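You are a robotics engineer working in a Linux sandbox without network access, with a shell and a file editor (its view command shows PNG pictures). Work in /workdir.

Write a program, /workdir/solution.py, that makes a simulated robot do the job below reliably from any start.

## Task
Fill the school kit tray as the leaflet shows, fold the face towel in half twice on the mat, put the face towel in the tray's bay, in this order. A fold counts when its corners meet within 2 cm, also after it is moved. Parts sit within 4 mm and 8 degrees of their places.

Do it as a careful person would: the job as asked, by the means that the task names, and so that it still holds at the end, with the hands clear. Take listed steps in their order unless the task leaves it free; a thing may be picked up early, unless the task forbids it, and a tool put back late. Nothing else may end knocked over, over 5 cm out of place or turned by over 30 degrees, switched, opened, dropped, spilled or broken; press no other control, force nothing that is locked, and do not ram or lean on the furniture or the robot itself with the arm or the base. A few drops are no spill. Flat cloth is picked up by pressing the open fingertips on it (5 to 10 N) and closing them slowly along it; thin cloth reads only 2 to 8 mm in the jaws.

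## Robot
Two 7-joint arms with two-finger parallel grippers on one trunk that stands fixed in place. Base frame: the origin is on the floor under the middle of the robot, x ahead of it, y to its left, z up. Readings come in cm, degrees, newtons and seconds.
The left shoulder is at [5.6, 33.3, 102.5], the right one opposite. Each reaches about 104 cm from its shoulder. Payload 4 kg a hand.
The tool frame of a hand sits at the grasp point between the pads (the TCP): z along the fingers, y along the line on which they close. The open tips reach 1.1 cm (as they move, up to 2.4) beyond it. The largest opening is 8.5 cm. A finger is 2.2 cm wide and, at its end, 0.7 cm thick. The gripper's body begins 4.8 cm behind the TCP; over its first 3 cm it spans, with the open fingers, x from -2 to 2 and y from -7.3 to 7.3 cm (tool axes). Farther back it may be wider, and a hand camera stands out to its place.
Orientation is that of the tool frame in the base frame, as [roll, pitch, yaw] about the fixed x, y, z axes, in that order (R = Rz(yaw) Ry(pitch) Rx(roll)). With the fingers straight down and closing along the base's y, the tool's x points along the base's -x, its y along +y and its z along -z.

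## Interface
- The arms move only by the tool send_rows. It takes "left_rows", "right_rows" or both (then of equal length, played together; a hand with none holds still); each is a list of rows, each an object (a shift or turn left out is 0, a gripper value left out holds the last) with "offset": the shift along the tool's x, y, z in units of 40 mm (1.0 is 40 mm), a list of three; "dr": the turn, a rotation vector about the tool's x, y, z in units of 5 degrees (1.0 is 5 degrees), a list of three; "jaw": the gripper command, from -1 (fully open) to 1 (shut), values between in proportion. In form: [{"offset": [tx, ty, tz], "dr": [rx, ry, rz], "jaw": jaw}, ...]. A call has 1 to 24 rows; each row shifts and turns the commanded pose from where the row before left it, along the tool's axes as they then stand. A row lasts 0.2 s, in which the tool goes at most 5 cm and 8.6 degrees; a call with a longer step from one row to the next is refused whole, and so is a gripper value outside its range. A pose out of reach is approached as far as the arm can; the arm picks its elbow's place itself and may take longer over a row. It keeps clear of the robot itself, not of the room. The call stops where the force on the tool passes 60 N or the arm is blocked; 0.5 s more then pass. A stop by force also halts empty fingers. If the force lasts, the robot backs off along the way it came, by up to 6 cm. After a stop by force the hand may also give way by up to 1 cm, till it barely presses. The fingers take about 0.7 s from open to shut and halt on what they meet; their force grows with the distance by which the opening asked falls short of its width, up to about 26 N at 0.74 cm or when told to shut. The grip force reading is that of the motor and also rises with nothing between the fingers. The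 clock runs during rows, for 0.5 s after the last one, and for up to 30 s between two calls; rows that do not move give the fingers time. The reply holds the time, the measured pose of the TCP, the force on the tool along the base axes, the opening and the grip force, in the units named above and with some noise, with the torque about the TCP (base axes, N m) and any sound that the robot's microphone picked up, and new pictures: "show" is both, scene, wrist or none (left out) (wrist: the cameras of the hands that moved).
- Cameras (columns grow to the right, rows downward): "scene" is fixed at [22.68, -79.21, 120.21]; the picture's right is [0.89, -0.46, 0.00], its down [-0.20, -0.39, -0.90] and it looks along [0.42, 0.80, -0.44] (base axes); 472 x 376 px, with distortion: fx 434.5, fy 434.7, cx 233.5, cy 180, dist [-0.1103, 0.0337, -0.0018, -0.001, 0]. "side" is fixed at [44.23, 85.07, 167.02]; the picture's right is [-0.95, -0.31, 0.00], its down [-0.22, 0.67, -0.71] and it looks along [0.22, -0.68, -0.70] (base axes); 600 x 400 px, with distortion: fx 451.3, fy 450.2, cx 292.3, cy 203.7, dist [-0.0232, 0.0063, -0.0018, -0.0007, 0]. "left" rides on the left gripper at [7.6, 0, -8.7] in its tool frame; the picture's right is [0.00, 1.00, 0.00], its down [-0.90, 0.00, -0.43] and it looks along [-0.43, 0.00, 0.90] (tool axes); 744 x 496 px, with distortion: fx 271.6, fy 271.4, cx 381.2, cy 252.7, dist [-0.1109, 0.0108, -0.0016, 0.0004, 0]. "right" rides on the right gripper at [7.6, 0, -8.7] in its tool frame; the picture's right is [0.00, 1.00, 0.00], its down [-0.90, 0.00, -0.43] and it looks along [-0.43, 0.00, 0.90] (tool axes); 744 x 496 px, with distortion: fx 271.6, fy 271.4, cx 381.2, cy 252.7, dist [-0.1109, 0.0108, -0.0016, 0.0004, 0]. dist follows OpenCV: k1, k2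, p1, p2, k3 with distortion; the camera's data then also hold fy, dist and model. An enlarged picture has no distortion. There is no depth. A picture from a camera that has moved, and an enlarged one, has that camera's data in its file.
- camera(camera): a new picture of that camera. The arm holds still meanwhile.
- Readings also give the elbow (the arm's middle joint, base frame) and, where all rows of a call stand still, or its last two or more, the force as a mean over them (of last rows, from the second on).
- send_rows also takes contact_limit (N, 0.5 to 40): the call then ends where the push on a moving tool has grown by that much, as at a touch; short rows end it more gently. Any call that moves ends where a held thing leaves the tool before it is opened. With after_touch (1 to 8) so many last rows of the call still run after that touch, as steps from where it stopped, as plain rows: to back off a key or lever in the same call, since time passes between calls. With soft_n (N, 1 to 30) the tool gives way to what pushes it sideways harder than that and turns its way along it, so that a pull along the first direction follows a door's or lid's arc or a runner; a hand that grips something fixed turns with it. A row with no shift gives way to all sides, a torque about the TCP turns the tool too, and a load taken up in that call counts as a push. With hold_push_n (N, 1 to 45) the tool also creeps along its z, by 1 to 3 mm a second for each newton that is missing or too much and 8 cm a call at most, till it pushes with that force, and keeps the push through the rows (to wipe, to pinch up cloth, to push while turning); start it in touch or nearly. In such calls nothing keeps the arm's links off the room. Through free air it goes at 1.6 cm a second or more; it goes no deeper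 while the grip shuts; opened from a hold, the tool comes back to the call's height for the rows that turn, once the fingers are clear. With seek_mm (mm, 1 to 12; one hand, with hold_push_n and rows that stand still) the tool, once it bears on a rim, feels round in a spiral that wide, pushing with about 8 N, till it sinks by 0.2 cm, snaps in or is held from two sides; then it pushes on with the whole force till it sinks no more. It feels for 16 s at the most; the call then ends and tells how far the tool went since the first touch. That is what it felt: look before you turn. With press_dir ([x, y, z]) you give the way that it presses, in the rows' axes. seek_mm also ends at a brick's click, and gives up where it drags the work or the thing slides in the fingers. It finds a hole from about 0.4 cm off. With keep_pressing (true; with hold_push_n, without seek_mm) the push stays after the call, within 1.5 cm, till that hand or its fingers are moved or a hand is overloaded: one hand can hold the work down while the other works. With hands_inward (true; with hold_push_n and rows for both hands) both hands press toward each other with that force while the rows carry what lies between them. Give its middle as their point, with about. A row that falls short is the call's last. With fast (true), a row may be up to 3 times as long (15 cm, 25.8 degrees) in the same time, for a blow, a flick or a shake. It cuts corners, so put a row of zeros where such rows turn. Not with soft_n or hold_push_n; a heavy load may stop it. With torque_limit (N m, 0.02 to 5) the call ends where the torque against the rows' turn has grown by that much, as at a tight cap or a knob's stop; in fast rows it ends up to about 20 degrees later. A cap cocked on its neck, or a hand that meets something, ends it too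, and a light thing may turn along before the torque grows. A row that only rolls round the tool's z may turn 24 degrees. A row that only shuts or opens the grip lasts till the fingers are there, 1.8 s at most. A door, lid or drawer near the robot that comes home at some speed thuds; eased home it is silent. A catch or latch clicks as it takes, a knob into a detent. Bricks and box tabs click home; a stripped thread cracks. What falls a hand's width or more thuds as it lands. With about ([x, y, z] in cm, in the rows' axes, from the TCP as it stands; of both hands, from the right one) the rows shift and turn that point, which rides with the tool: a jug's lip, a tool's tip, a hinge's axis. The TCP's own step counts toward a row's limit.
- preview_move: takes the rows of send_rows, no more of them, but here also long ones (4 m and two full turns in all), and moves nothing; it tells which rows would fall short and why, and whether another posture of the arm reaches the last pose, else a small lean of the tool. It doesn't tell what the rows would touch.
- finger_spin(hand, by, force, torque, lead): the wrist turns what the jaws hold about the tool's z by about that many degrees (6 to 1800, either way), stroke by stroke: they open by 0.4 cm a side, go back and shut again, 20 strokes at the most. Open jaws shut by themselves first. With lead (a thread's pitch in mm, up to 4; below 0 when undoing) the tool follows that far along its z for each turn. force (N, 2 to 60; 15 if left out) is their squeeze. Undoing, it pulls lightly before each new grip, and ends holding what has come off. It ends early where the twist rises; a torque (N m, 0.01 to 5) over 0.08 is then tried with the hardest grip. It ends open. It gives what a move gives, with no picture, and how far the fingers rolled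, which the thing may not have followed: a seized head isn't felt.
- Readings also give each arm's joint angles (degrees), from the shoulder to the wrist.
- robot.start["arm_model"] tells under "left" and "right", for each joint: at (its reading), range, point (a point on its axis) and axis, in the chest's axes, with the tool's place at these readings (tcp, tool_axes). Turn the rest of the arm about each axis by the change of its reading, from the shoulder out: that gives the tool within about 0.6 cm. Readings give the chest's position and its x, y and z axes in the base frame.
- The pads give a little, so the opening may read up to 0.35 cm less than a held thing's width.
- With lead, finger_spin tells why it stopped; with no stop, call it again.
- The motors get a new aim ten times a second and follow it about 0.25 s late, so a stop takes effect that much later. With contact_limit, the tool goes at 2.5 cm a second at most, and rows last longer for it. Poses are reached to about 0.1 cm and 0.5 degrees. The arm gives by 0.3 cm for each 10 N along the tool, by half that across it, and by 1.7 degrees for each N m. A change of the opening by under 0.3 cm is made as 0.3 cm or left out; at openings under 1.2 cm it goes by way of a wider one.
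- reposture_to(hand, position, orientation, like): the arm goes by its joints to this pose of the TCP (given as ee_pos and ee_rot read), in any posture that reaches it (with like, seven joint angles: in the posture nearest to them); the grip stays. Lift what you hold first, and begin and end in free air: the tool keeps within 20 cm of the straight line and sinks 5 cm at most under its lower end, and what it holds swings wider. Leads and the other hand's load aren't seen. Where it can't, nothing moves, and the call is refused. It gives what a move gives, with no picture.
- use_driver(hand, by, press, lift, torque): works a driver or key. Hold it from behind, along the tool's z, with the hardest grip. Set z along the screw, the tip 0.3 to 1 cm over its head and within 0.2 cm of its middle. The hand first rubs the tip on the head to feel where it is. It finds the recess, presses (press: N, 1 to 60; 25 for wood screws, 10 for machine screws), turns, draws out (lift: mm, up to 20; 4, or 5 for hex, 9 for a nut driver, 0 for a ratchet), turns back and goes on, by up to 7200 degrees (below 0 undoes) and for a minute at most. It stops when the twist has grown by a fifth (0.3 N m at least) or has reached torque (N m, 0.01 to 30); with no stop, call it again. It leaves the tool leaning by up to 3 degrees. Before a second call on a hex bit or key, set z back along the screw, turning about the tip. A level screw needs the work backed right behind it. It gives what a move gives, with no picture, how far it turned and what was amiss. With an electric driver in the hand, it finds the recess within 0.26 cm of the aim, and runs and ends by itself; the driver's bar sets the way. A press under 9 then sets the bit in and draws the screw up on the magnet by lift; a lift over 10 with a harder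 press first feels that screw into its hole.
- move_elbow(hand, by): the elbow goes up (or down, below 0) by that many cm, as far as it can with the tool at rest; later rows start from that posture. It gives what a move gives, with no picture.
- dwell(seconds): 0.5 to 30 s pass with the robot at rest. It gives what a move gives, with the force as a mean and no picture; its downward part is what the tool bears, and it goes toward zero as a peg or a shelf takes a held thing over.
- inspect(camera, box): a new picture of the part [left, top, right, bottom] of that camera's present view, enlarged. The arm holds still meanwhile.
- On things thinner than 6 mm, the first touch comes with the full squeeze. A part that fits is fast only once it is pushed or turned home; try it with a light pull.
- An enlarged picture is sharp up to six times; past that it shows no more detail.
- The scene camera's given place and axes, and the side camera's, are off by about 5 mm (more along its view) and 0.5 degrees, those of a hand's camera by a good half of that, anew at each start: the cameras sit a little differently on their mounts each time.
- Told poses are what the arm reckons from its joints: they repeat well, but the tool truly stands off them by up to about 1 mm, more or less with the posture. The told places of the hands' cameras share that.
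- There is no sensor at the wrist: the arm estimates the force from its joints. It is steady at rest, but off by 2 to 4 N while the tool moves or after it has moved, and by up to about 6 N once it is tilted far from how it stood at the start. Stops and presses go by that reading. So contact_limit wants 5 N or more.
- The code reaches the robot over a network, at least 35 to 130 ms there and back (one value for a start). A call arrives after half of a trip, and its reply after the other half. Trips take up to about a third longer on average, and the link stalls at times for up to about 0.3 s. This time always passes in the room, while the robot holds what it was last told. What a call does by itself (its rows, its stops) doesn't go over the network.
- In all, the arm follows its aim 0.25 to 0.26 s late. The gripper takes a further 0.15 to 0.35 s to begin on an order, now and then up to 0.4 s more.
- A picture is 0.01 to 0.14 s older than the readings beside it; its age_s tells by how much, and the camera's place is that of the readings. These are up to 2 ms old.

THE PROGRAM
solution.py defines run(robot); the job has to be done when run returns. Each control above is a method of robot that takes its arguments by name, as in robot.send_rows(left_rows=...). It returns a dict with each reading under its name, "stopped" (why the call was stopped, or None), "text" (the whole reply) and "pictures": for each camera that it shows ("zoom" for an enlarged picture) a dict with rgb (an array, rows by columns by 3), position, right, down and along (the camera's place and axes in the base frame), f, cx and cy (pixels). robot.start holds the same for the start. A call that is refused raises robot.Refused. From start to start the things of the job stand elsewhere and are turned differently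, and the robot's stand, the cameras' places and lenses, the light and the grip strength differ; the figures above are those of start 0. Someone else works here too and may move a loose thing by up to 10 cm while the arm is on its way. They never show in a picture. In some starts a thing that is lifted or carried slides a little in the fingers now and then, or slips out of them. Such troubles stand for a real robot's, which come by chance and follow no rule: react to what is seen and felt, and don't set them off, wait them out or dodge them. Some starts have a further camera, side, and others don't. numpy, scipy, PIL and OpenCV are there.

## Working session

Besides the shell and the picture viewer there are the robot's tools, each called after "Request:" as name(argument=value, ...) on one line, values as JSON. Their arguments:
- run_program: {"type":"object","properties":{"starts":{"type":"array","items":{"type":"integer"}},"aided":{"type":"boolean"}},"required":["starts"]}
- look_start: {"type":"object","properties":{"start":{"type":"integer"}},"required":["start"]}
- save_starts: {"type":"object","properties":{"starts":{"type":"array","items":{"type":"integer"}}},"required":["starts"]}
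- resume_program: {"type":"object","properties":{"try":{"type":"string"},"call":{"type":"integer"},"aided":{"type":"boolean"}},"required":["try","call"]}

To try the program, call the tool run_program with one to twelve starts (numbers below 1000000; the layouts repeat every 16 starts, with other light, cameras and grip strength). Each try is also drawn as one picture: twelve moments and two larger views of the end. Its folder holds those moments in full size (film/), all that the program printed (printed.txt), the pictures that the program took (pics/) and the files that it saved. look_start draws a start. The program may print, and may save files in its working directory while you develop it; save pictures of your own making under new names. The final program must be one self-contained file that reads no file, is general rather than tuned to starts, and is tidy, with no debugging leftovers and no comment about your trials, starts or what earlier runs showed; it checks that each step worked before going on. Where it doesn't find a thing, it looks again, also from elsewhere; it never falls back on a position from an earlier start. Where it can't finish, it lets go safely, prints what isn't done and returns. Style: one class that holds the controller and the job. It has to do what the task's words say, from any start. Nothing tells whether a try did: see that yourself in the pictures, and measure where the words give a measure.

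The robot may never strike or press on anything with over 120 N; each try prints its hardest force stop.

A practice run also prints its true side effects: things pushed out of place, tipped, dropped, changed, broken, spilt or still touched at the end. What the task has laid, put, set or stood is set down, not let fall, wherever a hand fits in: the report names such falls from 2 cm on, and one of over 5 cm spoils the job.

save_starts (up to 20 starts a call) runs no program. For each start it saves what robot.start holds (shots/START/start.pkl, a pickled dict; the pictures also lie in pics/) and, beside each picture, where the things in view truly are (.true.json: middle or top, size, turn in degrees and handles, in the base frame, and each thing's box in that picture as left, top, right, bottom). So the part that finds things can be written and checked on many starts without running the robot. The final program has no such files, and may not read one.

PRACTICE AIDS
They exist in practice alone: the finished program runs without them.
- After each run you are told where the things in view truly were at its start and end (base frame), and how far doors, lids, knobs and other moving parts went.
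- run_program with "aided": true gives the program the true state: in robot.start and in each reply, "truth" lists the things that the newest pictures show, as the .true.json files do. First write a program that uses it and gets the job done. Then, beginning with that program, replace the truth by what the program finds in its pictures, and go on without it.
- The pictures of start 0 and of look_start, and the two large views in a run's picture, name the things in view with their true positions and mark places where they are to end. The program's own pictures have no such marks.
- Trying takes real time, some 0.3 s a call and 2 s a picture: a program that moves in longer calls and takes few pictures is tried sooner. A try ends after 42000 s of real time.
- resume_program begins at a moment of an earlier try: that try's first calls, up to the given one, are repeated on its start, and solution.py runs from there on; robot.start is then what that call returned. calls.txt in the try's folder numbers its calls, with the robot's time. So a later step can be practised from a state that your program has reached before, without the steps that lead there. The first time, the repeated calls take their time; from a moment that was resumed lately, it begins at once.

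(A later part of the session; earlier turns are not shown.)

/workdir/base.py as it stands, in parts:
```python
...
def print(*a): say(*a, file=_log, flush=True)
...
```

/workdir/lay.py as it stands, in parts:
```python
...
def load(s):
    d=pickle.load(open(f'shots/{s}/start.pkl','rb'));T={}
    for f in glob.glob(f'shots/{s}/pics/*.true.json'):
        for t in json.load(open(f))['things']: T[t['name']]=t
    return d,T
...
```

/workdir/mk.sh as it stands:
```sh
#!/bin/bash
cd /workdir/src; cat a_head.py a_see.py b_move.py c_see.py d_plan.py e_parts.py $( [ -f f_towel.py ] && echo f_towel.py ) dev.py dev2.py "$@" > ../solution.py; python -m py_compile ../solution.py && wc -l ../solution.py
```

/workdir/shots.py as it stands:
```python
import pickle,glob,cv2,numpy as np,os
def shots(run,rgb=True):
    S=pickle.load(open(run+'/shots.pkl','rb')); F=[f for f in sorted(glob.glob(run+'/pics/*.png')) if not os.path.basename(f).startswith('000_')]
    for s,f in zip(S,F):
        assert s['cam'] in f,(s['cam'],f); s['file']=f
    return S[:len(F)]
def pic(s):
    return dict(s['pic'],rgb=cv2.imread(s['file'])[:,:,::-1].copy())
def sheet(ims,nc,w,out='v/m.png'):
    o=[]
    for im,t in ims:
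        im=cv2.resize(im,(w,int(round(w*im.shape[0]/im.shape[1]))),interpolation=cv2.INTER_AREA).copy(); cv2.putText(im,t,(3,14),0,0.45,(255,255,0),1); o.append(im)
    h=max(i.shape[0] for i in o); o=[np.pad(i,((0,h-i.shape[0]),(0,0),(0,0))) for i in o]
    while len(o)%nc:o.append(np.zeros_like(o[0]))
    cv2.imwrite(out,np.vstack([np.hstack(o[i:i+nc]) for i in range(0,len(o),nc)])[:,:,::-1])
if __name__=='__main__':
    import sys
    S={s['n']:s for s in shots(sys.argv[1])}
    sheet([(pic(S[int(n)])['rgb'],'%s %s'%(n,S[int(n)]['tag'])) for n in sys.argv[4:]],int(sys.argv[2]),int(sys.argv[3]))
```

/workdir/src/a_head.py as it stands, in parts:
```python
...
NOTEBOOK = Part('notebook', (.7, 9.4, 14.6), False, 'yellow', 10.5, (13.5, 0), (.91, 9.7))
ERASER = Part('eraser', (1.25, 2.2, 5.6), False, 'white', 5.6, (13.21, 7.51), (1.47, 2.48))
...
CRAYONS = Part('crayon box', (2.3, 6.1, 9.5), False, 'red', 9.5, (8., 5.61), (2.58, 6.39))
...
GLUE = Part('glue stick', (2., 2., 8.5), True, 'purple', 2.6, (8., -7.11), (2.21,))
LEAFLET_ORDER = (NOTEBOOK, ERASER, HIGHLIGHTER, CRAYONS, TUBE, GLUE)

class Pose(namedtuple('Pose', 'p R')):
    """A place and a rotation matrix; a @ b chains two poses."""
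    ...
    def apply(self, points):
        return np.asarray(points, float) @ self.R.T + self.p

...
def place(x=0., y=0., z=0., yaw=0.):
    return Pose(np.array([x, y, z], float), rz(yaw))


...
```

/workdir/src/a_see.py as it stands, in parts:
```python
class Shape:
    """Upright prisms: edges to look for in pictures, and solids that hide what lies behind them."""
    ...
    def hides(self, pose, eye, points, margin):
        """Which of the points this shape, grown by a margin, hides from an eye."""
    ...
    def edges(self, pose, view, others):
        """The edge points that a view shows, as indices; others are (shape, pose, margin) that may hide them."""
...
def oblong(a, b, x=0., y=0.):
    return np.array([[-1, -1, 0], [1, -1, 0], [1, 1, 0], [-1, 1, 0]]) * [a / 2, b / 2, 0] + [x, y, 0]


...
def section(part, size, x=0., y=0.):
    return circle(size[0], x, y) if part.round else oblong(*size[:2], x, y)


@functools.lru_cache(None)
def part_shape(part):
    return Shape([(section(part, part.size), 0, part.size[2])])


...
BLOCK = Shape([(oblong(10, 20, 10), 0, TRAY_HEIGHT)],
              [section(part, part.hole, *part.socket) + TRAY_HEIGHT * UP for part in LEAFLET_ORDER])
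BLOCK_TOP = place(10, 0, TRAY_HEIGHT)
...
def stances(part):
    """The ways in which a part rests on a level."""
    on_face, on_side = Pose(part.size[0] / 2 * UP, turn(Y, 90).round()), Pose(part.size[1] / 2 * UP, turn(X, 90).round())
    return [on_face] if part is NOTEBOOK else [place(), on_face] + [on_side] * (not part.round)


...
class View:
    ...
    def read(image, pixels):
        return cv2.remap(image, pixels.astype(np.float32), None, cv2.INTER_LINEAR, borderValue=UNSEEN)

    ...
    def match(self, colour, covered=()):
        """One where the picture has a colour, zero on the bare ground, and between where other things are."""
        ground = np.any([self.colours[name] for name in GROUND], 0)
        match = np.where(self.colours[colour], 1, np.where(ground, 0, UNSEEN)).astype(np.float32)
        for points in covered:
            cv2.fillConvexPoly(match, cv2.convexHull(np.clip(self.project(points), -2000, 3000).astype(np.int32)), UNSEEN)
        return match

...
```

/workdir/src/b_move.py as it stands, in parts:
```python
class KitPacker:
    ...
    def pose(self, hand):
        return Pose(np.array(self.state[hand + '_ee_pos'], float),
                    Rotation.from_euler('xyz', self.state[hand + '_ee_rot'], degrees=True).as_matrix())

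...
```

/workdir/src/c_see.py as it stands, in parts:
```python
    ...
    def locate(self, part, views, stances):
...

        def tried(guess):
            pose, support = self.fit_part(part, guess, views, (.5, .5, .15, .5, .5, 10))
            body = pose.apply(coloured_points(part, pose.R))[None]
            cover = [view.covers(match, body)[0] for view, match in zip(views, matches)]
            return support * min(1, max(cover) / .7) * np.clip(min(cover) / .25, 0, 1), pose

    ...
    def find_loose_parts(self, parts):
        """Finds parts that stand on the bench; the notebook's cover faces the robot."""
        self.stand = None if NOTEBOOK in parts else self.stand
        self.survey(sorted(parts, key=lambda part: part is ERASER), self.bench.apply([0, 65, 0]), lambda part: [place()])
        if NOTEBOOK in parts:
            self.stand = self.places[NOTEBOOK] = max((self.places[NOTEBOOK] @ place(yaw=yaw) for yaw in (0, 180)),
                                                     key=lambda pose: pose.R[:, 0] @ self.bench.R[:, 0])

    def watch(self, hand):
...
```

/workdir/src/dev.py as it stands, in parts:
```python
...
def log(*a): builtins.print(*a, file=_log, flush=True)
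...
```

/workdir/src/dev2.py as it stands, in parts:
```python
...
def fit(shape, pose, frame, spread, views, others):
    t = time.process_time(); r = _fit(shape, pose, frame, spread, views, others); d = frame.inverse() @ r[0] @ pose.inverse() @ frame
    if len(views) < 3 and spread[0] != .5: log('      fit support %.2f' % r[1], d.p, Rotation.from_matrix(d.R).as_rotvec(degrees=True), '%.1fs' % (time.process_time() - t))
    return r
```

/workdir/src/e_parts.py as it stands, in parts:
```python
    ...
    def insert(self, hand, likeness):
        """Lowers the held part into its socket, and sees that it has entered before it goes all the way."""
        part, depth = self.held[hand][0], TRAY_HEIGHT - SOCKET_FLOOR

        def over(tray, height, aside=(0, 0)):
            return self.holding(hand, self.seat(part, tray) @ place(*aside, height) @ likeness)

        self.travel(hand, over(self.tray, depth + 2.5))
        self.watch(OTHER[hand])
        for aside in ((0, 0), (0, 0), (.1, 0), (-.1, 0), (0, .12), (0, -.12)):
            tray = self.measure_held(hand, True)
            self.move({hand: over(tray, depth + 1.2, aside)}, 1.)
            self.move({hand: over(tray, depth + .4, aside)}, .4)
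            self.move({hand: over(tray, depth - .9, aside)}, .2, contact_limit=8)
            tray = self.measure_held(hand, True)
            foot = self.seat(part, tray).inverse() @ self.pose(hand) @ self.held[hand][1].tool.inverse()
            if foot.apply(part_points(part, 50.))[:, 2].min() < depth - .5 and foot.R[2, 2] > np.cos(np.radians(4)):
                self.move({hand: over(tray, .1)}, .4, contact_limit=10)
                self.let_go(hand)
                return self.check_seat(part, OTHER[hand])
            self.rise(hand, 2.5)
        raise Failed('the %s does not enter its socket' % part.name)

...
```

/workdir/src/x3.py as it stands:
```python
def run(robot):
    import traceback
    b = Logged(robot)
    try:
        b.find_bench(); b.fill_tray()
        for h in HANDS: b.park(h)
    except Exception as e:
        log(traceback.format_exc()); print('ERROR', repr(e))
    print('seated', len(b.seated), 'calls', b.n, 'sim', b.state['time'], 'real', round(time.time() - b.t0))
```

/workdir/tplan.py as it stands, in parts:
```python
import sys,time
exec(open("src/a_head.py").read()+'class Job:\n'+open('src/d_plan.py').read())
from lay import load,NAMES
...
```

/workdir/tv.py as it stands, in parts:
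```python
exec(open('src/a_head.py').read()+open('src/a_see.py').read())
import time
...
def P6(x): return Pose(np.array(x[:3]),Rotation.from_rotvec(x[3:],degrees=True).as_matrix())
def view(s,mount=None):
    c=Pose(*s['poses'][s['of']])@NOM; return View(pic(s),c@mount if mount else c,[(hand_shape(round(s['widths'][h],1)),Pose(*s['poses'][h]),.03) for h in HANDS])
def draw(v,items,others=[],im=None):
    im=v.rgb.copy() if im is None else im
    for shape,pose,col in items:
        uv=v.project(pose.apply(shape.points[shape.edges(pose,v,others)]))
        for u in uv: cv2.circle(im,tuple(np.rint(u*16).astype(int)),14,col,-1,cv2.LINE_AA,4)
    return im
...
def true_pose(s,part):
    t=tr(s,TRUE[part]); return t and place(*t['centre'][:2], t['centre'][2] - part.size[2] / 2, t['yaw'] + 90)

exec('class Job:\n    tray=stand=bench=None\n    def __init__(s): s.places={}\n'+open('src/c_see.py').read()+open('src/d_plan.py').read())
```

```bash
cd /workdir; python - <<'EOF'
import re
p='src/a_see.py'; s=open(p).read()
s=s.replace('''def part_shape(part):
    return Shape([(section(part, part.size), 0, part.size[2])])''','''def part_shape(part):
    outline = oblong(part.size[0], part.size[1] - SPIRAL, 0, -SPIRAL / 2) if part is NOTEBOOK else section(part, part.size)
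    return Shape([(outline, 0, part.size[2])])''')
s=s.replace("return [on_face] if part is NOTEBOOK else [place(), on_face] + [on_side] * (not part.round)","return [place(), on_face] + [on_side] * (part in (ERASER, CRAYONS))")
open(p,'w').write(s)
p='src/a_head.py'; s=open(p).read()
s=s.replace("LEAFLET_ORDER = (","SPIRAL = .4  # the share of the notebook's width that is its binding\nLEAFLET_ORDER = (")
open(p,'w').write(s)
p='src/c_see.py'; s=open(p).read()
s=s.replace('''        def tried(guess):
            pose, support''','''        def tried(guess):
            if guess.R[2, 2] > .9 and guess.R[:, 0] @ self.bench.R[:, 0] < 0:  # what stands faces the robot
                guess = guess @ place(yaw=180)
            pose, support''')
s=s.replace('''        """Finds parts that stand on the bench; the notebook's cover faces the robot."""''','''        """Finds parts that stand on the bench, the notebook in its stand."""''')
s=s.replace('''            self.stand = self.places[NOTEBOOK] = max((self.places[NOTEBOOK] @ place(yaw=yaw) for yaw in (0, 180)),
                                                     key=lambda pose: pose.R[:, 0] @ self.bench.R[:, 0])
''','''            self.stand = self.places[NOTEBOOK]
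''')
open(p,'w').write(s)
p='src/e_parts.py'; s=open(p).read()
s=s.replace("((0, 0), (0, 0), (.1, 0), (-.1, 0), (0, .12), (0, -.12))","((0, 0), (0, 0), (.12, 0), (-.12, 0), (0, .2), (0, -.2))")
open(p,'w').write(s)
EOF
./mk.sh x3.py
```

```text
1276 ../solution.py
```

Request:
run_program(starts=[21,16,18,23], aided=true)

```text
start 21: the program ran to its end; ended at 776 s after 456 calls; force stops 0; side effects: kit glue is still touched; picture: runs/018_start21/film.png
truly, at the start (base frame, cm): crayon box middle [75.2, 49.1, 77.7], turned -162.0 degrees; yellow squared notebook middle [70.4, 36.2, 80.6], turned -109.0 degrees; eraser middle [61.9, 45.5, 75.8], turned -98.0 degrees; pencil tube middle [59.9, 54.2, 78.0], turned 66.0 degrees; glue stick middle [66.1, 44.6, 77.2], turned -92.0 degrees; highlighter middle [69.6, 49.3, 77.5], turned -86.0 degrees; face towel middle [71.3, 8.2, 73.3], its own corners [[55.7, 24.0, 73.3], [55.6, -6.3, 73.4], [86.0, -6.9, 73.3], [86.0, 23.3, 73.6]], 100% lying open; mat top [71.6, 10.5, 73.0], turned -90.0 degrees; tray's bay top [65.6, -21.0, 73.4], turned -90.0 degrees; notebook stand middle [70.4, 36.2, 74.6], turned -109.0 degrees
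truly, at the end (base frame, cm): crayon box middle [67.6, -15.5, 78.1], turned 90.0 degrees; yellow squared notebook middle [73.1, -21.0, 80.7], turned -90.0 degrees; eraser middle [72.9, -13.6, 76.2], turned -90.0 degrees; pencil tube middle [67.6, -23.1, 78.4], turned 27.0 degrees; glue stick middle [67.7, -28.3, 79.8], turned -61.0 degrees; highlighter middle [72.8, -28.6, 77.9], turned -44.0 degrees; face towel middle [71.3, 8.2, 73.3], its own corners [[55.7, 24.0, 73.3], [55.6, -6.3, 73.4], [86.0, -6.9, 73.3], [86.0, 23.3, 73.6]], 100% lying open; mat top [71.6, 10.5, 73.0], turned -90.0 degrees; tray's bay top [54.6, -21.1, 73.4], turned -90.0 degrees; kit tray middle [59.6, -21.1, 74.7], turned -90.0 degrees; left steel cupboard door middle [70.7, -68.8, 92.0], turned to 0.0 degrees (shut 0.0, open 105.0)
truly, parts that move: left steel cupboard door turns from 0 (shut) to 105 (open) degrees: 0 at the start, 0 to 0 on the way, 0 at the end
[glue stick: the tray is not where it was] [glue stick: the tray is not where it was] [glue stick: the tray is not where it was] [glue stick: the tray is not where it was] [glue stick: the tray is not where it was] ERROR Failed('the tray is not where it was')
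seated 5 calls 456 sim 775.8 real 2771

start 16: the program ran to its end; ended at 466 s after 247 calls; force stops 0; side effects: none; picture: runs/018_start16/film.png
truly, at the start (base frame, cm): crayon box middle [63.2, 43.5, 77.7], turned 84.0 degrees; yellow squared notebook middle [75.3, 21.7, 80.6], turned -58.0 degrees; eraser middle [67.9, 23.2, 75.8], turned -79.0 degrees; pencil tube middle [59.0, 19.3, 78.0], turned -161.0 degrees; glue stick middle [66.3, 35.3, 77.2], turned -83.0 degrees; highlighter middle [61.1, 25.2, 77.5], turned -78.0 degrees; face towel middle [72.7, -2.7, 73.3], its own corners [[55.6, 11.4, 73.3], [58.6, -18.7, 73.4], [88.8, -16.3, 73.3], [85.9, 13.8, 73.6]], 100% lying open; mat top [71.6, 0.5, 73.0], turned -90.0 degrees; tray's bay top [65.6, -31.0, 73.4], turned -90.0 degrees; notebook stand middle [75.3, 21.7, 74.6], turned -58.0 degrees
truly, at the end (base frame, cm): crayon box middle [63.2, 43.5, 77.7], turned 84.0 degrees; yellow squared notebook middle [73.2, -30.6, 80.7], turned -90.0 degrees; eraser middle [72.8, -23.2, 76.2], turned -90.0 degrees; pencil tube middle [59.0, 19.3, 78.0], turned -161.0 degrees; glue stick middle [66.3, 35.3, 77.2], turned -83.0 degrees; highlighter middle [73.0, -38.1, 77.9], turned -88.0 degrees; face towel middle [72.7, -2.7, 73.3], its own corners [[55.6, 11.4, 73.3], [58.6, -18.7, 73.4], [88.8, -16.3, 73.3], [85.9, 13.8, 73.6]], 100% lying open; mat top [71.6, 0.5, 73.0], turned -90.0 degrees; tray's bay top [54.7, -30.8, 73.4], turned -90.0 degrees; notebook stand middle [75.4, 21.8, 74.6], turned -58.0 degrees; left steel cupboard door middle [70.7, -78.8, 92.0], turned to 0.0 degrees (shut 0.0, open 105.0); kit tray middle [59.7, -30.8, 74.7], turned -90.0 degrees
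truly, parts that move: left steel cupboard door turns from 0 (shut) to 105 (open) degrees: 0 at the start, 0 to 0 on the way, 0 at the end
[eraser: the eraser does not sit in the fingers as it should] [highlighter: the highlighter does not sit in its socket] [highlighter: no hand can take the highlighter] [highlighter: no hand can take the highlighter] [highlighter: no hand can take the highlighter] [highlighter: no hand can take the highlighter] ERROR Failed('no hand can take the highlighter')
seated 2 calls 247 sim 465.5 real 1387

start 18: the program ran to its end; ended at 518 s after 308 calls; force stops 0; side effects: none; picture: runs/018_start18/film.png
truly, at the start (base frame, cm): crayon box middle [32.7, 72.0, 77.7], turned 179.0 degrees; yellow squared notebook middle [51.5, 68.9, 80.6], turned -42.0 degrees; eraser middle [28.1, 68.3, 75.8], turned -66.0 degrees; pencil tube middle [36.0, 51.7, 78.0], turned -53.0 degrees; glue stick middle [25.9, 58.4, 77.2], turned -82.0 degrees; highlighter middle [30.2, 62.4, 77.5], turned -19.0 degrees; face towel middle [55.1, 44.1, 73.3], its own corners [[32.9, 43.3, 73.3], [55.1, 22.8, 73.4], [76.1, 44.7, 73.3], [53.8, 64.8, 74.0]], 100% lying open; mat top [57.4, 43.9, 73.0], turned -45.0 degrees; tray's bay top [75.4, 17.4, 73.4], turned -45.0 degrees
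truly, at the end (base frame, cm): crayon box middle [80.6, 30.3, 78.1], turned 135.0 degrees; yellow squared notebook middle [88.6, 30.1, 80.7], turned -45.0 degrees; eraser middle [83.0, 35.3, 76.2], turned 135.0 degrees; pencil tube middle [86.1, 24.8, 78.4], turned -123.0 degrees; glue stick middle [89.7, 21.1, 77.6], turned 167.0 degrees; highlighter middle [93.6, 24.5, 77.9], turned -129.0 degrees; face towel middle [55.1, 44.1, 73.3], its own corners [[32.9, 43.3, 73.3], [55.1, 22.8, 73.4], [76.1, 44.7, 73.3], [53.8, 64.9, 74.0]], 100% lying open; mat top [57.4, 43.9, 73.0], turned -45.0 degrees; tray's bay top [75.5, 17.2, 73.4], turned -45.0 degrees; notebook stand middle [51.6, 68.9, 74.6], turned -42.0 degrees; leaflet middle [81.2, 61.7, 86.3], turned -39.0 degrees
truly, parts that move: left steel cupboard door turns from 0 (shut) to 105 (open) degrees: 0 at the start, 0 to 0 on the way, 0 at the end
[eraser: something slipped out of the fingers] [eraser: the jaws missed the eraser] seated 6 calls 308 sim 518.4 real 1698

start 23: the program ran to its end; ended at 477 s after 258 calls; force stops 0; side effects: kit crayons is still touched; picture: runs/018_start23/film.png
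truly, at the start (base frame, cm): crayon box middle [37.3, 51.1, 77.7], turned 96.0 degrees; yellow squared notebook middle [45.6, 67.7, 80.6], turned -8.0 degrees; eraser middle [30.1, 75.1, 75.8], turned -47.0 degrees; pencil tube middle [32.7, 61.6, 78.0], turned -121.0 degrees; glue stick middle [24.0, 54.2, 77.2], turned -35.0 degrees; highlighter middle [25.8, 71.3, 77.5], turned -47.0 degrees; face towel middle [58.3, 41.8, 73.3], its own corners [[36.3, 39.0, 73.3], [60.3, 20.6, 73.4], [79.2, 44.4, 73.3], [55.2, 62.7, 73.6]], 100% lying open; mat top [57.4, 43.9, 73.0], turned -45.0 degrees; tray's bay top [75.4, 17.4, 73.4], turned -45.0 degrees; notebook stand middle [45.6, 67.7, 74.6], turned -8.0 degrees
truly, at the end (base frame, cm): crayon box middle [72.4, 22.4, 85.2], turned -44.0 degrees; yellow squared notebook middle [80.8, 23.0, 80.7], turned -44.0 degrees; eraser middle [75.2, 28.1, 76.2], turned -45.0 degrees; pencil tube middle [32.7, 61.6, 78.0], turned -121.0 degrees; glue stick middle [24.0, 54.2, 77.2], turned -35.0 degrees; highlighter middle [85.8, 17.6, 77.9], turned -7.0 degrees; face towel middle [58.3, 41.8, 73.3], its own corners [[36.3, 39.0, 73.3], [60.3, 20.6, 73.4], [79.2, 44.4, 73.3], [55.2, 62.7, 73.6]], 100% lying open; mat top [57.4, 43.9, 73.0], turned -45.0 degrees; tray's bay top [67.7, 9.8, 73.4], turned -44.0 degrees; kit tray middle [71.2, 13.3, 74.7], turned -44.0 degrees; leaflet middle [78.9, 60.8, 86.3], turned -46.0 degrees
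truly, parts that move: left steel cupboard door turns from 0 (shut) to 105 (open) degrees: 0 at the start, 0 to 0 on the way, 0 at the end
[crayon box: the left arm cannot get there] [crayon box: something slipped out of the fingers] [crayon box: the left arm cannot get there] [crayon box: the left arm cannot get there] [crayon box: the left arm cannot get there] ERROR Failed('the left arm cannot get there')
seated 3 calls 258 sim 476.9 real 1432
```

```bash
cd /workdir; for s in 21 16 18 23; do echo "#### $s"; grep -E "^(PLAN|== recover|RESULT)" runs/018_start$s/log.txt | cut -c1-190; done
```

```text
#### 21
PLAN notebook 13 left lean -45 az 251->90 skew 0 + right lean 0 az -89->89 skew 0
RESULT notebook [ 73.06 -21.18  73.3 ] yaw -0.3 tilt 0.0 | centre err [-0.04 -0.18 -0.1 ] true tilt 90 yaw -90.0
PLAN eraser 15 left lean -15 az -11->74 skew 0 + right lean 10 az -15->269 skew 0
RESULT eraser [ 72.93 -13.72  73.3 ] yaw -0.4 tilt 0.0 | centre err [ 0.03 -0.12 -0.1 ] true tilt 0 yaw -90.0
PLAN highlighter 9 left lean 10 az -12->-45 skew 0 + right lean 10 az 0->74 skew 0
RESULT highlighter [ 72.8  -28.56  73.3 ] yaw -0.3 tilt 0.0 | centre err [ 0.    0.04 -0.1 ] true tilt 0 yaw -44.0
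PLAN crayon box 5 left lean 27 az 18->269 skew 0
RESULT crayon box [ 67.69 -15.57  73.3 ] yaw -0.2 tilt 0.0 | centre err [ 0.09 -0.07 -0.05] true tilt 0 yaw 90.0
PLAN pencil tube 6 left lean 27 az -5->-45 skew 0
RESULT pencil tube [ 67.62 -23.13  73.3 ] yaw -0.1 tilt 0.0 | centre err [ 0.02 -0.03 -0.1 ] true tilt 0 yaw 27.0
PLAN glue stick 9 left lean 20 az 4->0 skew 0 + right lean 10 az 0->59 skew 0
== recover glue stick the tray is not where it was real 1657
PLAN glue stick 1 right lean 10 az -16->59 skew 0
== recover glue stick the tray is not where it was real 1911
PLAN glue stick 1 right lean 10 az -58->59 skew 0
== recover glue stick the tray is not where it was real 2135
PLAN glue stick 1 right lean 10 az 46->59 skew 0
== recover glue stick the tray is not where it was real 2362
PLAN glue stick 1 right lean 10 az 39->59 skew 0
== recover glue stick the tray is not where it was real 2575
PLAN glue stick 1 right lean 10 az -48->59 skew 0
#### 16
PLAN notebook 11 left lean 60 az -58->-60 skew 0 + right lean 0 az -60->-89 skew 0
RESULT notebook [ 73.15 -30.65  73.3 ] yaw 0.3 tilt 0.0 | centre err [-0.05 -0.05 -0.1 ] true tilt 90 yaw -90.0
PLAN eraser 12 left lean 27 az 11->-59 skew 0 + right lean -15 az 30->90 skew 0
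== recover eraser the eraser does not sit in the fingers as it should real 445
PLAN eraser 3 right lean -15 az 29->90 skew 0
RESULT eraser [ 72.88 -23.2   73.3 ] yaw 0.4 tilt 0.0 | centre err [ 0.08 -0.   -0.1 ] true tilt 0 yaw -90.0
PLAN highlighter 5 right lean 20 az 55->45 skew 0
RESULT highlighter [ 72.87 -38.15  73.3 ] yaw 0.2 tilt 0.0 | centre err [-0.13 -0.05 -0.1 ] true tilt 0 yaw -88.0
== recover highlighter the highlighter does not sit in its socket real 836
PLAN highlighter inf 
== recover highlighter no hand can take the highlighter real 936
PLAN highlighter inf 
== recover highlighter no hand can take the highlighter real 1039
PLAN highlighter inf 
== recover highlighter no hand can take the highlighter real 1143
PLAN highlighter inf 
== recover highlighter no hand can take the highlighter real 1264
PLAN highlighter inf 
#### 18
PLAN notebook 1 left lean 20 az -40->-44 skew 0
RESULT notebook [80.73 22.8  73.3 ] yaw 45.2 tilt 0.0 | centre err [-0.17  0.1  -0.1 ] true tilt 90 yaw -45.0
PLAN eraser 13 left lean 20 az 112->255 skew 0 + left lean 20 az 75->-44 skew 0
== recover eraser something slipped out of the fingers real 377
PLAN eraser 1 left lean 20 az 0->-44 skew 0
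== recover eraser the jaws missed the eraser real 458
PLAN eraser 127 right lean 60 az 179->45 skew 0 + left lean 20 az -44->-44 skew 0
RESULT eraser [75.23 27.81 73.3 ] yaw 44.9 tilt 0.0 | centre err [ 0.03  0.01 -0.1 ] true tilt 0 yaw 135.0
PLAN highlighter 17 left lean 42 az 148->44 skew 0
RESULT highlighter [85.65 17.19 73.3 ] yaw 44.9 tilt 0.0 | centre err [-0.15  0.09 -0.1 ] true tilt 0 yaw -126.0
PLAN crayon box 2 left lean 27 az -1->-45 skew 0
RESULT crayon box [72.89 22.82 73.3 ] yaw 44.7 tilt 0.0 | centre err [-0.01  0.02 -0.05] true tilt 0 yaw 135.0
PLAN pencil tube 3 left lean 27 az 110->44 skew 0
RESULT pencil tube [78.16 17.38 73.3 ] yaw 44.8 tilt 0.0 | centre err [-0.04 -0.02 -0.1 ] true tilt 0 yaw -125.0
PLAN glue stick 12 left lean 20 az 136->29 skew 0
RESULT glue stick [81.77 13.76 73.3 ] yaw 44.8 tilt 0.0 | centre err [-0.03 -0.04 -0.05] true tilt 0 yaw 170.0
#### 23
PLAN notebook 0 left lean 20 az -7->-44 skew 0
RESULT notebook [80.78 23.04 73.3 ] yaw 45.6 tilt 0.0 | centre err [-0.02  0.04 -0.1 ] true tilt 90 yaw -44.0
PLAN eraser 7 left lean 20 az -44->-44 skew 0
RESULT eraser [75.2  28.07 73.3 ] yaw 45.6 tilt 0.0 | centre err [ 0.   -0.03 -0.1 ] true tilt 0 yaw -45.0
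PLAN highlighter 16 left lean 42 az 5->45 skew 0
RESULT highlighter [85.82 17.68 73.3 ] yaw 45.7 tilt 0.0 | centre err [ 0.02  0.08 -0.1 ] true tilt 0 yaw -7.0
PLAN crayon box 2 left lean 27 az 97->-44 skew 0
== recover crayon box the left arm cannot get there real 647
PLAN crayon box 2 left lean 27 az -42->-44 skew 0
== recover crayon box something slipped out of the fingers real 799
PLAN crayon box 2 left lean 27 az -45->-44 skew 0
== recover crayon box the left arm cannot get there real 910
PLAN crayon box 2 left lean 27 az -43->-44 skew 0
== recover crayon box the left arm cannot get there real 1052
PLAN crayon box 2 left lean 27 az -42->-44 skew 0
== recover crayon box the left arm cannot get there real 1233
PLAN crayon box 2 left lean 27 az -43->-44 skew 0
```

```bash
cd /workdir; L() { grep -n -m${3:-1} "$2" runs/018_start$1/log.txt | tail -1 | cut -d: -f1; }; n=$(L 21 "== recover glue"); sed -n "$((n-12)),$((n))p" runs/018_start21/log.txt | cut -c1-200; echo; n=$(L 16 "== recover eraser"); sed -n "$((n-14)),$((n))p" runs/018_start16/log.txt | cut -c1-200;  echo; n=$(L 16 "== recover highl"); sed -n "$((n-22)),$((n))p" runs/018_start16/log.txt | cut -c1-200; echo; n=$(L 18 "== recover eraser"); sed -n "$((n-12)),$((n+42))p" runs/018_start18/log.txt | grep -v "^      err"| cut -c1-260; echo;  n=$(L 23 "== recover crayon"); sed -n "$((n-16)),$((n))p" runs/018_start23/log.txt | cut -c1-400
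```

```text
      fit support 0.90 [-0.02 -0.01 -0.01] [ 0.04 -0.1   0.01] 0.1s
      fit support 0.81 [ 0.12  0.01 -0.06] [-0.09  0.38 -0.02] 0.1s
   HELD glue stick [ 67.64 -28.2   79.17] yaw 59.4 tilt 0.5 | centre err [ 0.01 -0.01  0.02] true tilt 1 yaw -36.0 change [-0.11 -0.01  0.06] [ 0.09 -0.38  0.02]
285 t483 send 2 R [ 67.44 -28.48  85.46] F [-0.7, -0.7, -0.3] w 2.0 37.0 q [24, 55, 51, 71, -52, 72, 90] 
      err [ 0.01  0.03 -0.01] [-0.15  0.2   0.13]
286 t484 send 2 R [ 67.45 -28.47  84.73] F [-0.9, 0.3, 0.7] w 2.0 36.6 q [24, 56, 51, 72, -53, 71, 91] 
      err [0.02 0.04 0.06] [-0.19  0.12  0.11]
287 t486 send 7 R [ 67.4  -28.53  83.4 ] F [-1.5, 0.8, 0.9] w 2.0 37.0 q [24, 56, 50, 73, -54, 69, 92] 
      err [-0.03 -0.03  0.03] [ 0.23 -0.35  0.18]
289 picture zoom insert
291 picture zoom insert
      fit support 0.00 [0. 0. 0.] [0. 0. 0.] 0.0s
== recover glue stick the tray is not where it was real 1657

85 t158 send 8 L [67.34 23.12 79.31] F [-2.8, 1.5, -2.5] w 3.81 0.1 q [31, 48, 27, 98, -31, 15, 1] 
      err [0.03 0.01 0.01] [-0.35 -0.    0.09]
86 t159 send 1 L [67.33 23.12 79.31] F [-3.0, 1.5, -2.4] w 2.11 17.7 q [31, 48, 27, 98, -31, 15, 1] 
87 t160 send 2 L [67.33 23.04 80.81] F [-2.3, 1.4, -2.3] w 2.11 17.6 q [32, 46, 28, 98, -30, 17, 0] 
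      err [ 0.   -0.08  0.  ] [0. 0. 0.]
== stand down real 411
88 t165 send 23 L [ 55.19 -28.76  83.54] F [0.0, 0.3, -4.0] w 2.11 17.8 q [53, 60, 10, 54, -19, 41, 21] 
      err [-0.18  0.03 -0.17] [ 0.13 -0.03 -0.36]
89 t170 send 17 R [ 47.14 -60.18  93.52] F [-0.8, -0.6, -1.4] w 8.51 0.0 q [-73, 62, -41, 63, -12, 92, 119] 
      err [-0.04 -0.06  0.02] [-0.43 -0.06 -0.05]
91 picture zoom stand down
93 picture zoom stand down
      fit support 0.47 [-0.17 -0.04  0.18] [0.19 0.75 0.06] 0.2s
      fit support 0.47 [-0.17 -0.04  0.19] [0.19 0.76 0.06] 0.2s
== recover eraser the eraser does not sit in the fingers as it should real 445

      err [ 0.05 -0.07  0.  ] [-0.36  0.21  0.23]
152 t274 send 3 R [ 72.57 -38.46  85.17] F [1.8, -0.7, 1.0] w 1.57 19.4 q [-29, 57, -37, 66, 17, 52, 46] 
      err [0.02 0.05 0.05] [ 0.2  -0.07 -0.3 ]
153 t276 send 7 R [ 72.57 -38.46  83.85] F [0.6, -0.2, 0.7] w 1.57 19.2 q [-29, 58, -37, 67, 18, 50, 46] 
      err [0.02 0.05 0.03] [ 0.27 -0.01 -0.26]
155 picture zoom insert
157 picture zoom insert
      fit support 0.96 [ 0.    0.03 -0.03] [-0.02 -0.   -0.05] 0.2s
   tray [ 59.63 -30.79  73.  ] yaw 0.2 tilt 0.0 err [-0.07 -0.01] 0.2
      fit support 0.88 [-0.04 -0.02 -0.02] [ 0.04 -0.14  0.04] 0.3s
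      fit support 0.67 [-0.03  0.01  0.04] [-0.03 -0.1  -0.01] 0.1s
   HELD highlighter [ 72.9  -38.11  75.56] yaw 45.0 tilt 0.2 | centre err [-0.   -0.02 -0.04] true tilt 1 yaw -89.0 change [ 0.02 -0.01 -0.04] [0.03 0.1  0.01]
158 t281 send 6 R [ 72.59 -38.46  81.65] F [0.6, -0.9, -0.1] w 1.57 19.6 q [-29, 59, -36, 68, 18, 48, 46] 
      err [ 0.04  0.01 -0.02] [-0.23 -0.08  0.34]
159 t282 send 1 R [ 72.58 -38.46  81.63] F [0.7, -1.0, -0.6] w 2.27 0.1 q [-29, 59, -36, 68, 18, 48, 46] 
160 t283 send 3 R [ 72.61 -38.44  85.27] F [0.2, -1.0, -1.2] w 2.27 0.1 q [-29, 56, -37, 66, 17, 52, 46] 
      err [0.03 0.02 0.04] [-0.07 -0.07 -0.04]
== check seat real 832
162 picture zoom check seat
      fit support 0.88 [ 0.12 -0.    0.05] [-0.01  0.    0.01] 0.2s
      fit support 0.00 [0. 0. 0.] [-0. -0.  0.] 0.0s
RESULT highlighter [ 72.87 -38.15  73.3 ] yaw 0.2 tilt 0.0 | centre err [-0.13 -0.05 -0.1 ] true tilt 0 yaw -88.0
== recover highlighter the highlighter does not sit in its socket real 836

      fit support 0.87 [ 0.07 -0.13  0.  ] [ 0.05 -0.04 -0.67] 0.0s
80 picture zoom take eraser
      fit support 0.64 [ 0.1  -0.15  0.  ] [-0.05 -0.03 -0.06] 0.1s
81 t133 send 4 L [28.39 67.88 82.94] F [1.3, 0.5, 1.1] w 2.85 0.1 q [-8, 37, 50, 122, -25, 25, -41] 
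82 t135 send 8 L [28.31 67.85 79.24] F [0.5, 0.0, 0.9] w 2.85 0.1 q [-13, 41, 44, 123, -29, 19, -39] 
83 t137 send 1 L [28.32 67.84 79.27] F [0.4, 0.1, 0.8] w 1.29 18.8 q [-13, 41, 44, 123, -29, 18, -39] 
84 t138 send 2 L [28.2  67.89 80.78] F [-0.7, 0.6, -0.9] w 1.29 18.8 q [-11, 39, 47, 123, -27, 21, -40] 
== stand down real 355
85 t144 send 24 L [54.33 30.58 83.25] F [-0.4, 2.1, 0.4] w 1.23 18.8 q [2, 41, 6, 90, -13, 57, 42] 
== recover eraser something slipped out of the fingers real 377
87 t147 send 1 L [67.46 11.92 83.92] F [-0.5, 2.2, -0.8] w 1.92 0.0 q [3, 60, -18, 53, -5, 70, 94] 
88 t149 send 3 L [67.41 11.94 87.64] F [0.1, 2.0, -0.9] w 1.92 0.2 q [3, 57, -18, 51, -5, 74, 93] 
== survey ['eraser'] real 382
89 t153 send 20 L [ 42.96  51.98 100.09] F [0.0, 1.2, 0.0] w 1.89 0.1 q [-21, 11, 12, 104, -10, 57, 38] 
90 t158 send 19 R [71.04  6.2  97.99] F [0.4, 0.7, -2.3] w 8.52 0.0 q [27, 45, 0, 59, -13, 46, 25] 
92 picture right survey
93 t163 send 19 R [ 42.88 -51.99  99.85] F [1.6, 0.3, 0.7] w 8.52 0.1 q [-16, 11, 18, 104, -11, 57, 39] 
94 t167 send 14 L [69.57 22.99 97.92] F [-0.3, -0.4, -0.1] w 8.52 0.1 q [48, 47, 53, 72, -11, 56, -53] 
96 picture left survey
   locate eraser 0.64 [61.27 10.17 73.4 ] yaw 89.4 tilt 0.1
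   found eraser [61.27 10.17 73.4 ] yaw 89.4 tilt 0.1 | centre err [-0.03 -0.54  2.2 ] true tilt 90 yaw -90.0
PLAN eraser 1 left lean 20 az 0->-44 skew 0
== take eraser real 422
97 t175 send 13 L [60.81 10.14 83.86] F [-0.2, 1.9, -0.7] w 2.79 0.1 q [42, 41, 24, 94, -14, 29, -14] 
99 picture left take eraser
      fit support 0.45 [-0.23  0.11  0.01] [-0.04 -0.04 -0.04] 0.2s
101 picture zoom take eraser
      fit support 0.45 [-0.29  0.12  0.01] [-0.12 -0.01 -0.01] 0.2s
102 t179 send 2 L [60.53 10.3  83.36] F [0.7, 0.9, -0.2] w 2.79 0.1 q [42, 42, 24, 95, -15, 28, -14] 
103 t181 send 8 L [60.47 10.24 79.61] F [0.4, 0.7, 0.7] w 2.79 0.0 q [40, 45, 21, 97, -16, 23, -13] 
104 t182 send 1 L [60.57 10.25 79.71] F [-0.4, 1.6, -0.1] w 0.6 0.1 q [40, 45, 21, 97, -16, 23, -12] 
105 t184 send 1 L [60.57 10.25 79.71] F [-0.4, 1.6, 0.0] w 2.85 0.0 q [40, 45, 21, 97, -16, 23, -12] 
106 t185 send 4 L [60.46 10.25 83.7 ] F [0.2, 1.5, -1.1] w 2.79 0.0 q [41, 41, 23, 96, -14, 28, -13] 
== recover eraser the jaws missed the eraser real 458
== survey ['eraser'] real 458
107 t189 send 18 L [ 42.74  51.94 100.03] F [1.1, 0.9, -1.2] w 2.79 0.2 q [-4, 12, 33, 105, -15, 58, 43] 
108 t194 send 19 R [71.03  6.22 97.92] F [1.8, -0.5, 0.6] w 8.52 0.0 q [27, 45, 0, 60, -14, 45, 25] 
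110 picture right survey
111 t199 send 19 R [ 42.94 -51.98 100.11] F [1.7, -0.5, -0.2] w 8.52 0.1 q [-16, 11, 18, 104, -11, 57, 39] 
112 t203 send 12 L [50.5  26.49 97.98] F [-0.1, 1.7, -0.4] w 8.52 0.1 q [81, 34, 79, 111, -12, 42, -48] 

      fit support 0.98 [ 0.01 -0.16  0.01] [ 0.01 -0.   -1.38] 0.1s
126 t216 send 2 L [37.33 50.57 85.47] F [0.6, 2.1, 2.2] w 3.91 0.1 q [9, 26, 20, 127, -144, -32, 62] 
      err [ 0.01 -0.08 -0.06] [-0.14 -0.05  0.22]
127 t219 send 8 L [37.32 50.65 81.92] F [-0.6, 2.2, 0.4] w 3.91 0.1 q [10, 32, 22, 128, -141, -26, 57] 
      err [-0.   -0.   -0.01] [ 0.14  0.16 -0.08]
128 t221 send 1 L [37.32 50.64 81.94] F [-0.7, 1.9, 0.4] w 2.28 15.2 q [10, 32, 22, 128, -141, -26, 57] 
129 t222 send 2 L [37.28 50.66 83.41] F [-0.8, 1.2, 0.8] w 2.28 15.3 q [9, 29, 21, 128, -142, -29, 59] 
      err [-0.04  0.02 -0.03] [-0.01  0.09  0.05]
== insert real 611
130 t227 send 24 L [71.98 23.81 87.81] F [-0.1, -1.1, -0.1] w 2.28 15.5 q [-30, 85, -105, 77, -89, -79, 175]  left hand out of reach, approached as far as the arm can: row 22 (row 22: joint 7 at its end (1 is at the shoulder); short by 0.7 cm and 2.0 degrees)
      err [-0.51  0.4  -0.1 ] [0.22 0.62 1.76]
131 t228 send 4 L [71.97 24.07 89.83] F [-2.3, -0.3, -2.0] w 2.28 15.5 q [-30, 84, -107, 75, -90, -81, 176]  left hand out of reach, approached as far as the arm can: row 1 (row 1: joint 7 at its end (1 is at the shoulder); short by 2.2 cm and 1.0 degrees)
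      err [ -0.01   0.26 -14.62] [-0.33  0.43  0.53]
132 reposture_to REFUSED it found no way there; nothing moved
133 t229 send 6 L [72.09 23.65 88.76] F [-1.0, 0.2, -1.0] w 2.28 15.2 q [-30, 85, -106, 77, -89, -80, 175]  left hand out of reach, approached as far as the arm can: row 3 (row 3: joint 7 at its end (1 is at the shoulder); short by 1.0 cm and 2.0 degrees)
      err [-0.4   0.24  0.85] [0.14 0.15 1.7 ]
== recover crayon box the left arm cannot get there real 647
```

```bash
cd /workdir; grep -E "^(1[012][0-9]) t.* L " runs/018_start23/log.txt | cut -c1-130 | sed -E 's/F \[[^]]*\]//' ; python - <<'EOF'
import pickle
d=pickle.load(open('shots/0/start.pkl','rb'))
for h in ('left','right'):
    m=d['arm_model'][h]; print(h,m['range'])
EOF
cat > t10.py <<'EOF'
from tv import *
ims=[]
for r,ns in (('018_start21',(289,291)),('018_start16',(91,93,162)),('018_start18',(96,))):
    S={s['n']:s for s in shots('runs/'+r)}
    ims+=[(pic(S[n])['rgb'],r[-2:]+' '+str(n)) for n in ns]
sheet(ims,3,600)
EOF
python t10.py
```

```text
100 t172 send 2 L [25.06 71.28 82.88]  w 1.6 16.5 q [-66, 43, 38, 124, -82, 69, 159] 
101 t178 send 24 L [69.04 32.05 89.18]  w 1.6 16.3 q [36, 42, 32, 98, -150, -20, 104] 
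102 t182 send 14 L [85.5  17.12 87.28]  w 1.6 16.0 q [27, 74, 11, 23, -149, -70, 102] 
108 t190 send 2 L [85.42 17.25 86.12]  w 1.6 16.5 q [27, 76, 10, 21, -149, -72, 102] 
109 t192 send 3 L [85.38 17.13 85.29]  w 1.6 16.4 q [27, 75, 10, 24, -148, -70, 100] 
110 t194 send 7 L [85.42 17.18 83.85]  w 1.6 16.2 q [27, 76, 10, 25, -148, -68, 100] 
115 t198 send 6 L [85.38 17.17 81.89]  w 1.6 16.3 q [27, 78, 10, 25, -147, -67, 98] 
116 t200 send 1 L [85.38 17.17 81.92]  w 2.31 0.2 q [27, 78, 10, 25, -147, -67, 98] 
117 t201 send 3 L [85.36 17.17 85.44]  w 2.31 0.1 q [27, 75, 9, 23, -146, -70, 100] 
121 t213 send 21 L [37.19 50.82 87.04]  w 3.91 0.0 q [9, 24, 20, 125, -146, -36, 64] 
126 t216 send 2 L [37.33 50.57 85.47]  w 3.91 0.1 q [9, 26, 20, 127, -144, -32, 62] 
127 t219 send 8 L [37.32 50.65 81.92]  w 3.91 0.1 q [10, 32, 22, 128, -141, -26, 57] 
128 t221 send 1 L [37.32 50.64 81.94]  w 2.28 15.2 q [10, 32, 22, 128, -141, -26, 57] 
129 t222 send 2 L [37.28 50.66 83.41]  w 2.28 15.3 q [9, 29, 21, 128, -142, -29, 59] 
left [[-175.0, 175.0], [-126.0, 126.0], [-175.0, 175.0], [2.0, 145.0], [-175.0, 175.0], [-117.0, 117.0], [-175.0, 175.0]]
right [[-175.0, 175.0], [-126.0, 126.0], [-175.0, 175.0], [2.0, 145.0], [-175.0, 175.0], [-117.0, 117.0], [-175.0, 175.0]]
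```

View /workdir/v/m.png

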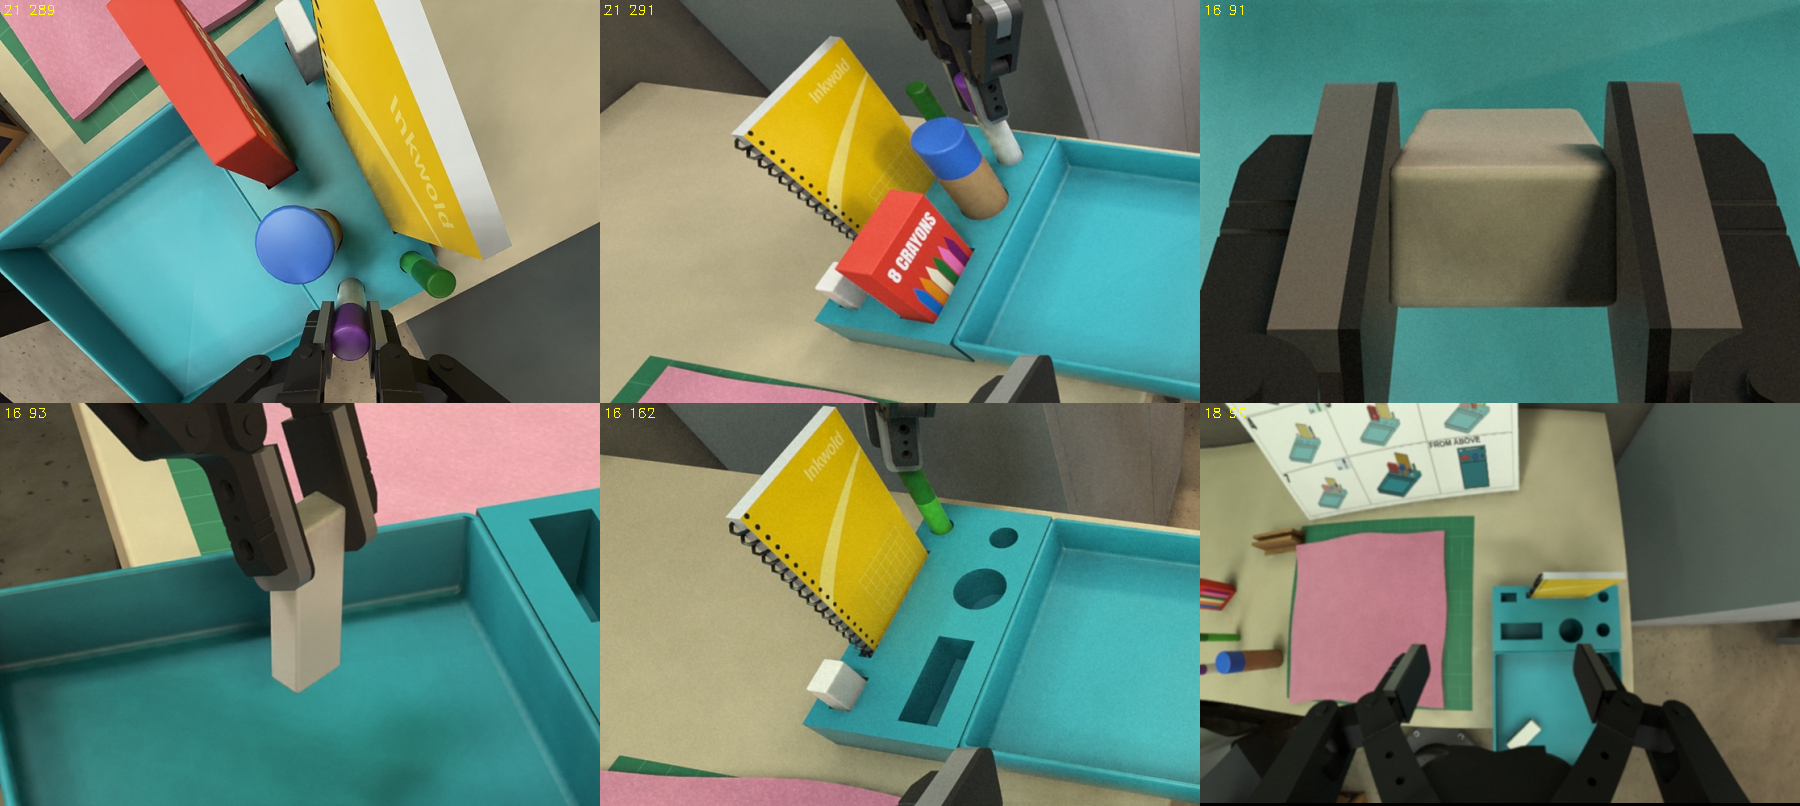

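```bash
cd /workdir; cat > t10.py <<'EOF'
from tv import *
import re
def mounts(run):
    M={}
    for l in open(run+'/log.txt'):
        m=re.match(r'\s+mount (\w+) \[(.*?)\] \[(.*?)\]',l)
        if m: M[m[1]]=P6([float(x) for x in (m[2]+' '+m[3]).split()])
    return M
if __name__=='__main__':
    run='runs/018_start21'; S={s['n']:s for s in shots(run)}; M=mounts(run)
    s=S[289]; v=view(s,M[s['of']]); tray=Pose(*s['tray'])
    P={p.name:p for p in LEAFLET_ORDER}
    others=[(part_shape(P[n]),Pose(*q),.15) for n,q in s['places'].items()]
    print(len(BLOCK.edges(tray,v,[])),len(BLOCK.edges(tray,v,others)))
    for o in v.hands+others: print(o[0].hides(o[1],v.pose.p,tray.apply(BLOCK.points),o[2]).mean())
    t=true_pose(s,GLUE); others.append((part_shape(GLUE),t,.3))
    print(fit(BLOCK,tray,tray@BLOCK_TOP,(.4,.4,.15,.2,.2,1.5),[v],others))
    sheet([(draw(v,[(BLOCK,tray,(255,0,255))],others),'')],1,744)
EOF
python t10.py
```

```text
334 59
0.0
0.023404255319148935
0.20851063829787234
0.13617021276595745
0.13617021276595745
0.2170212765957447
0.11063829787234042
(Pose(p=array([ 59.61, -21.11,  73.  ]), R=array([[ 1.,  0.,  0.],
       [-0.,  1.,  0.],
       [ 0.,  0.,  1.]])), 0.0)
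```

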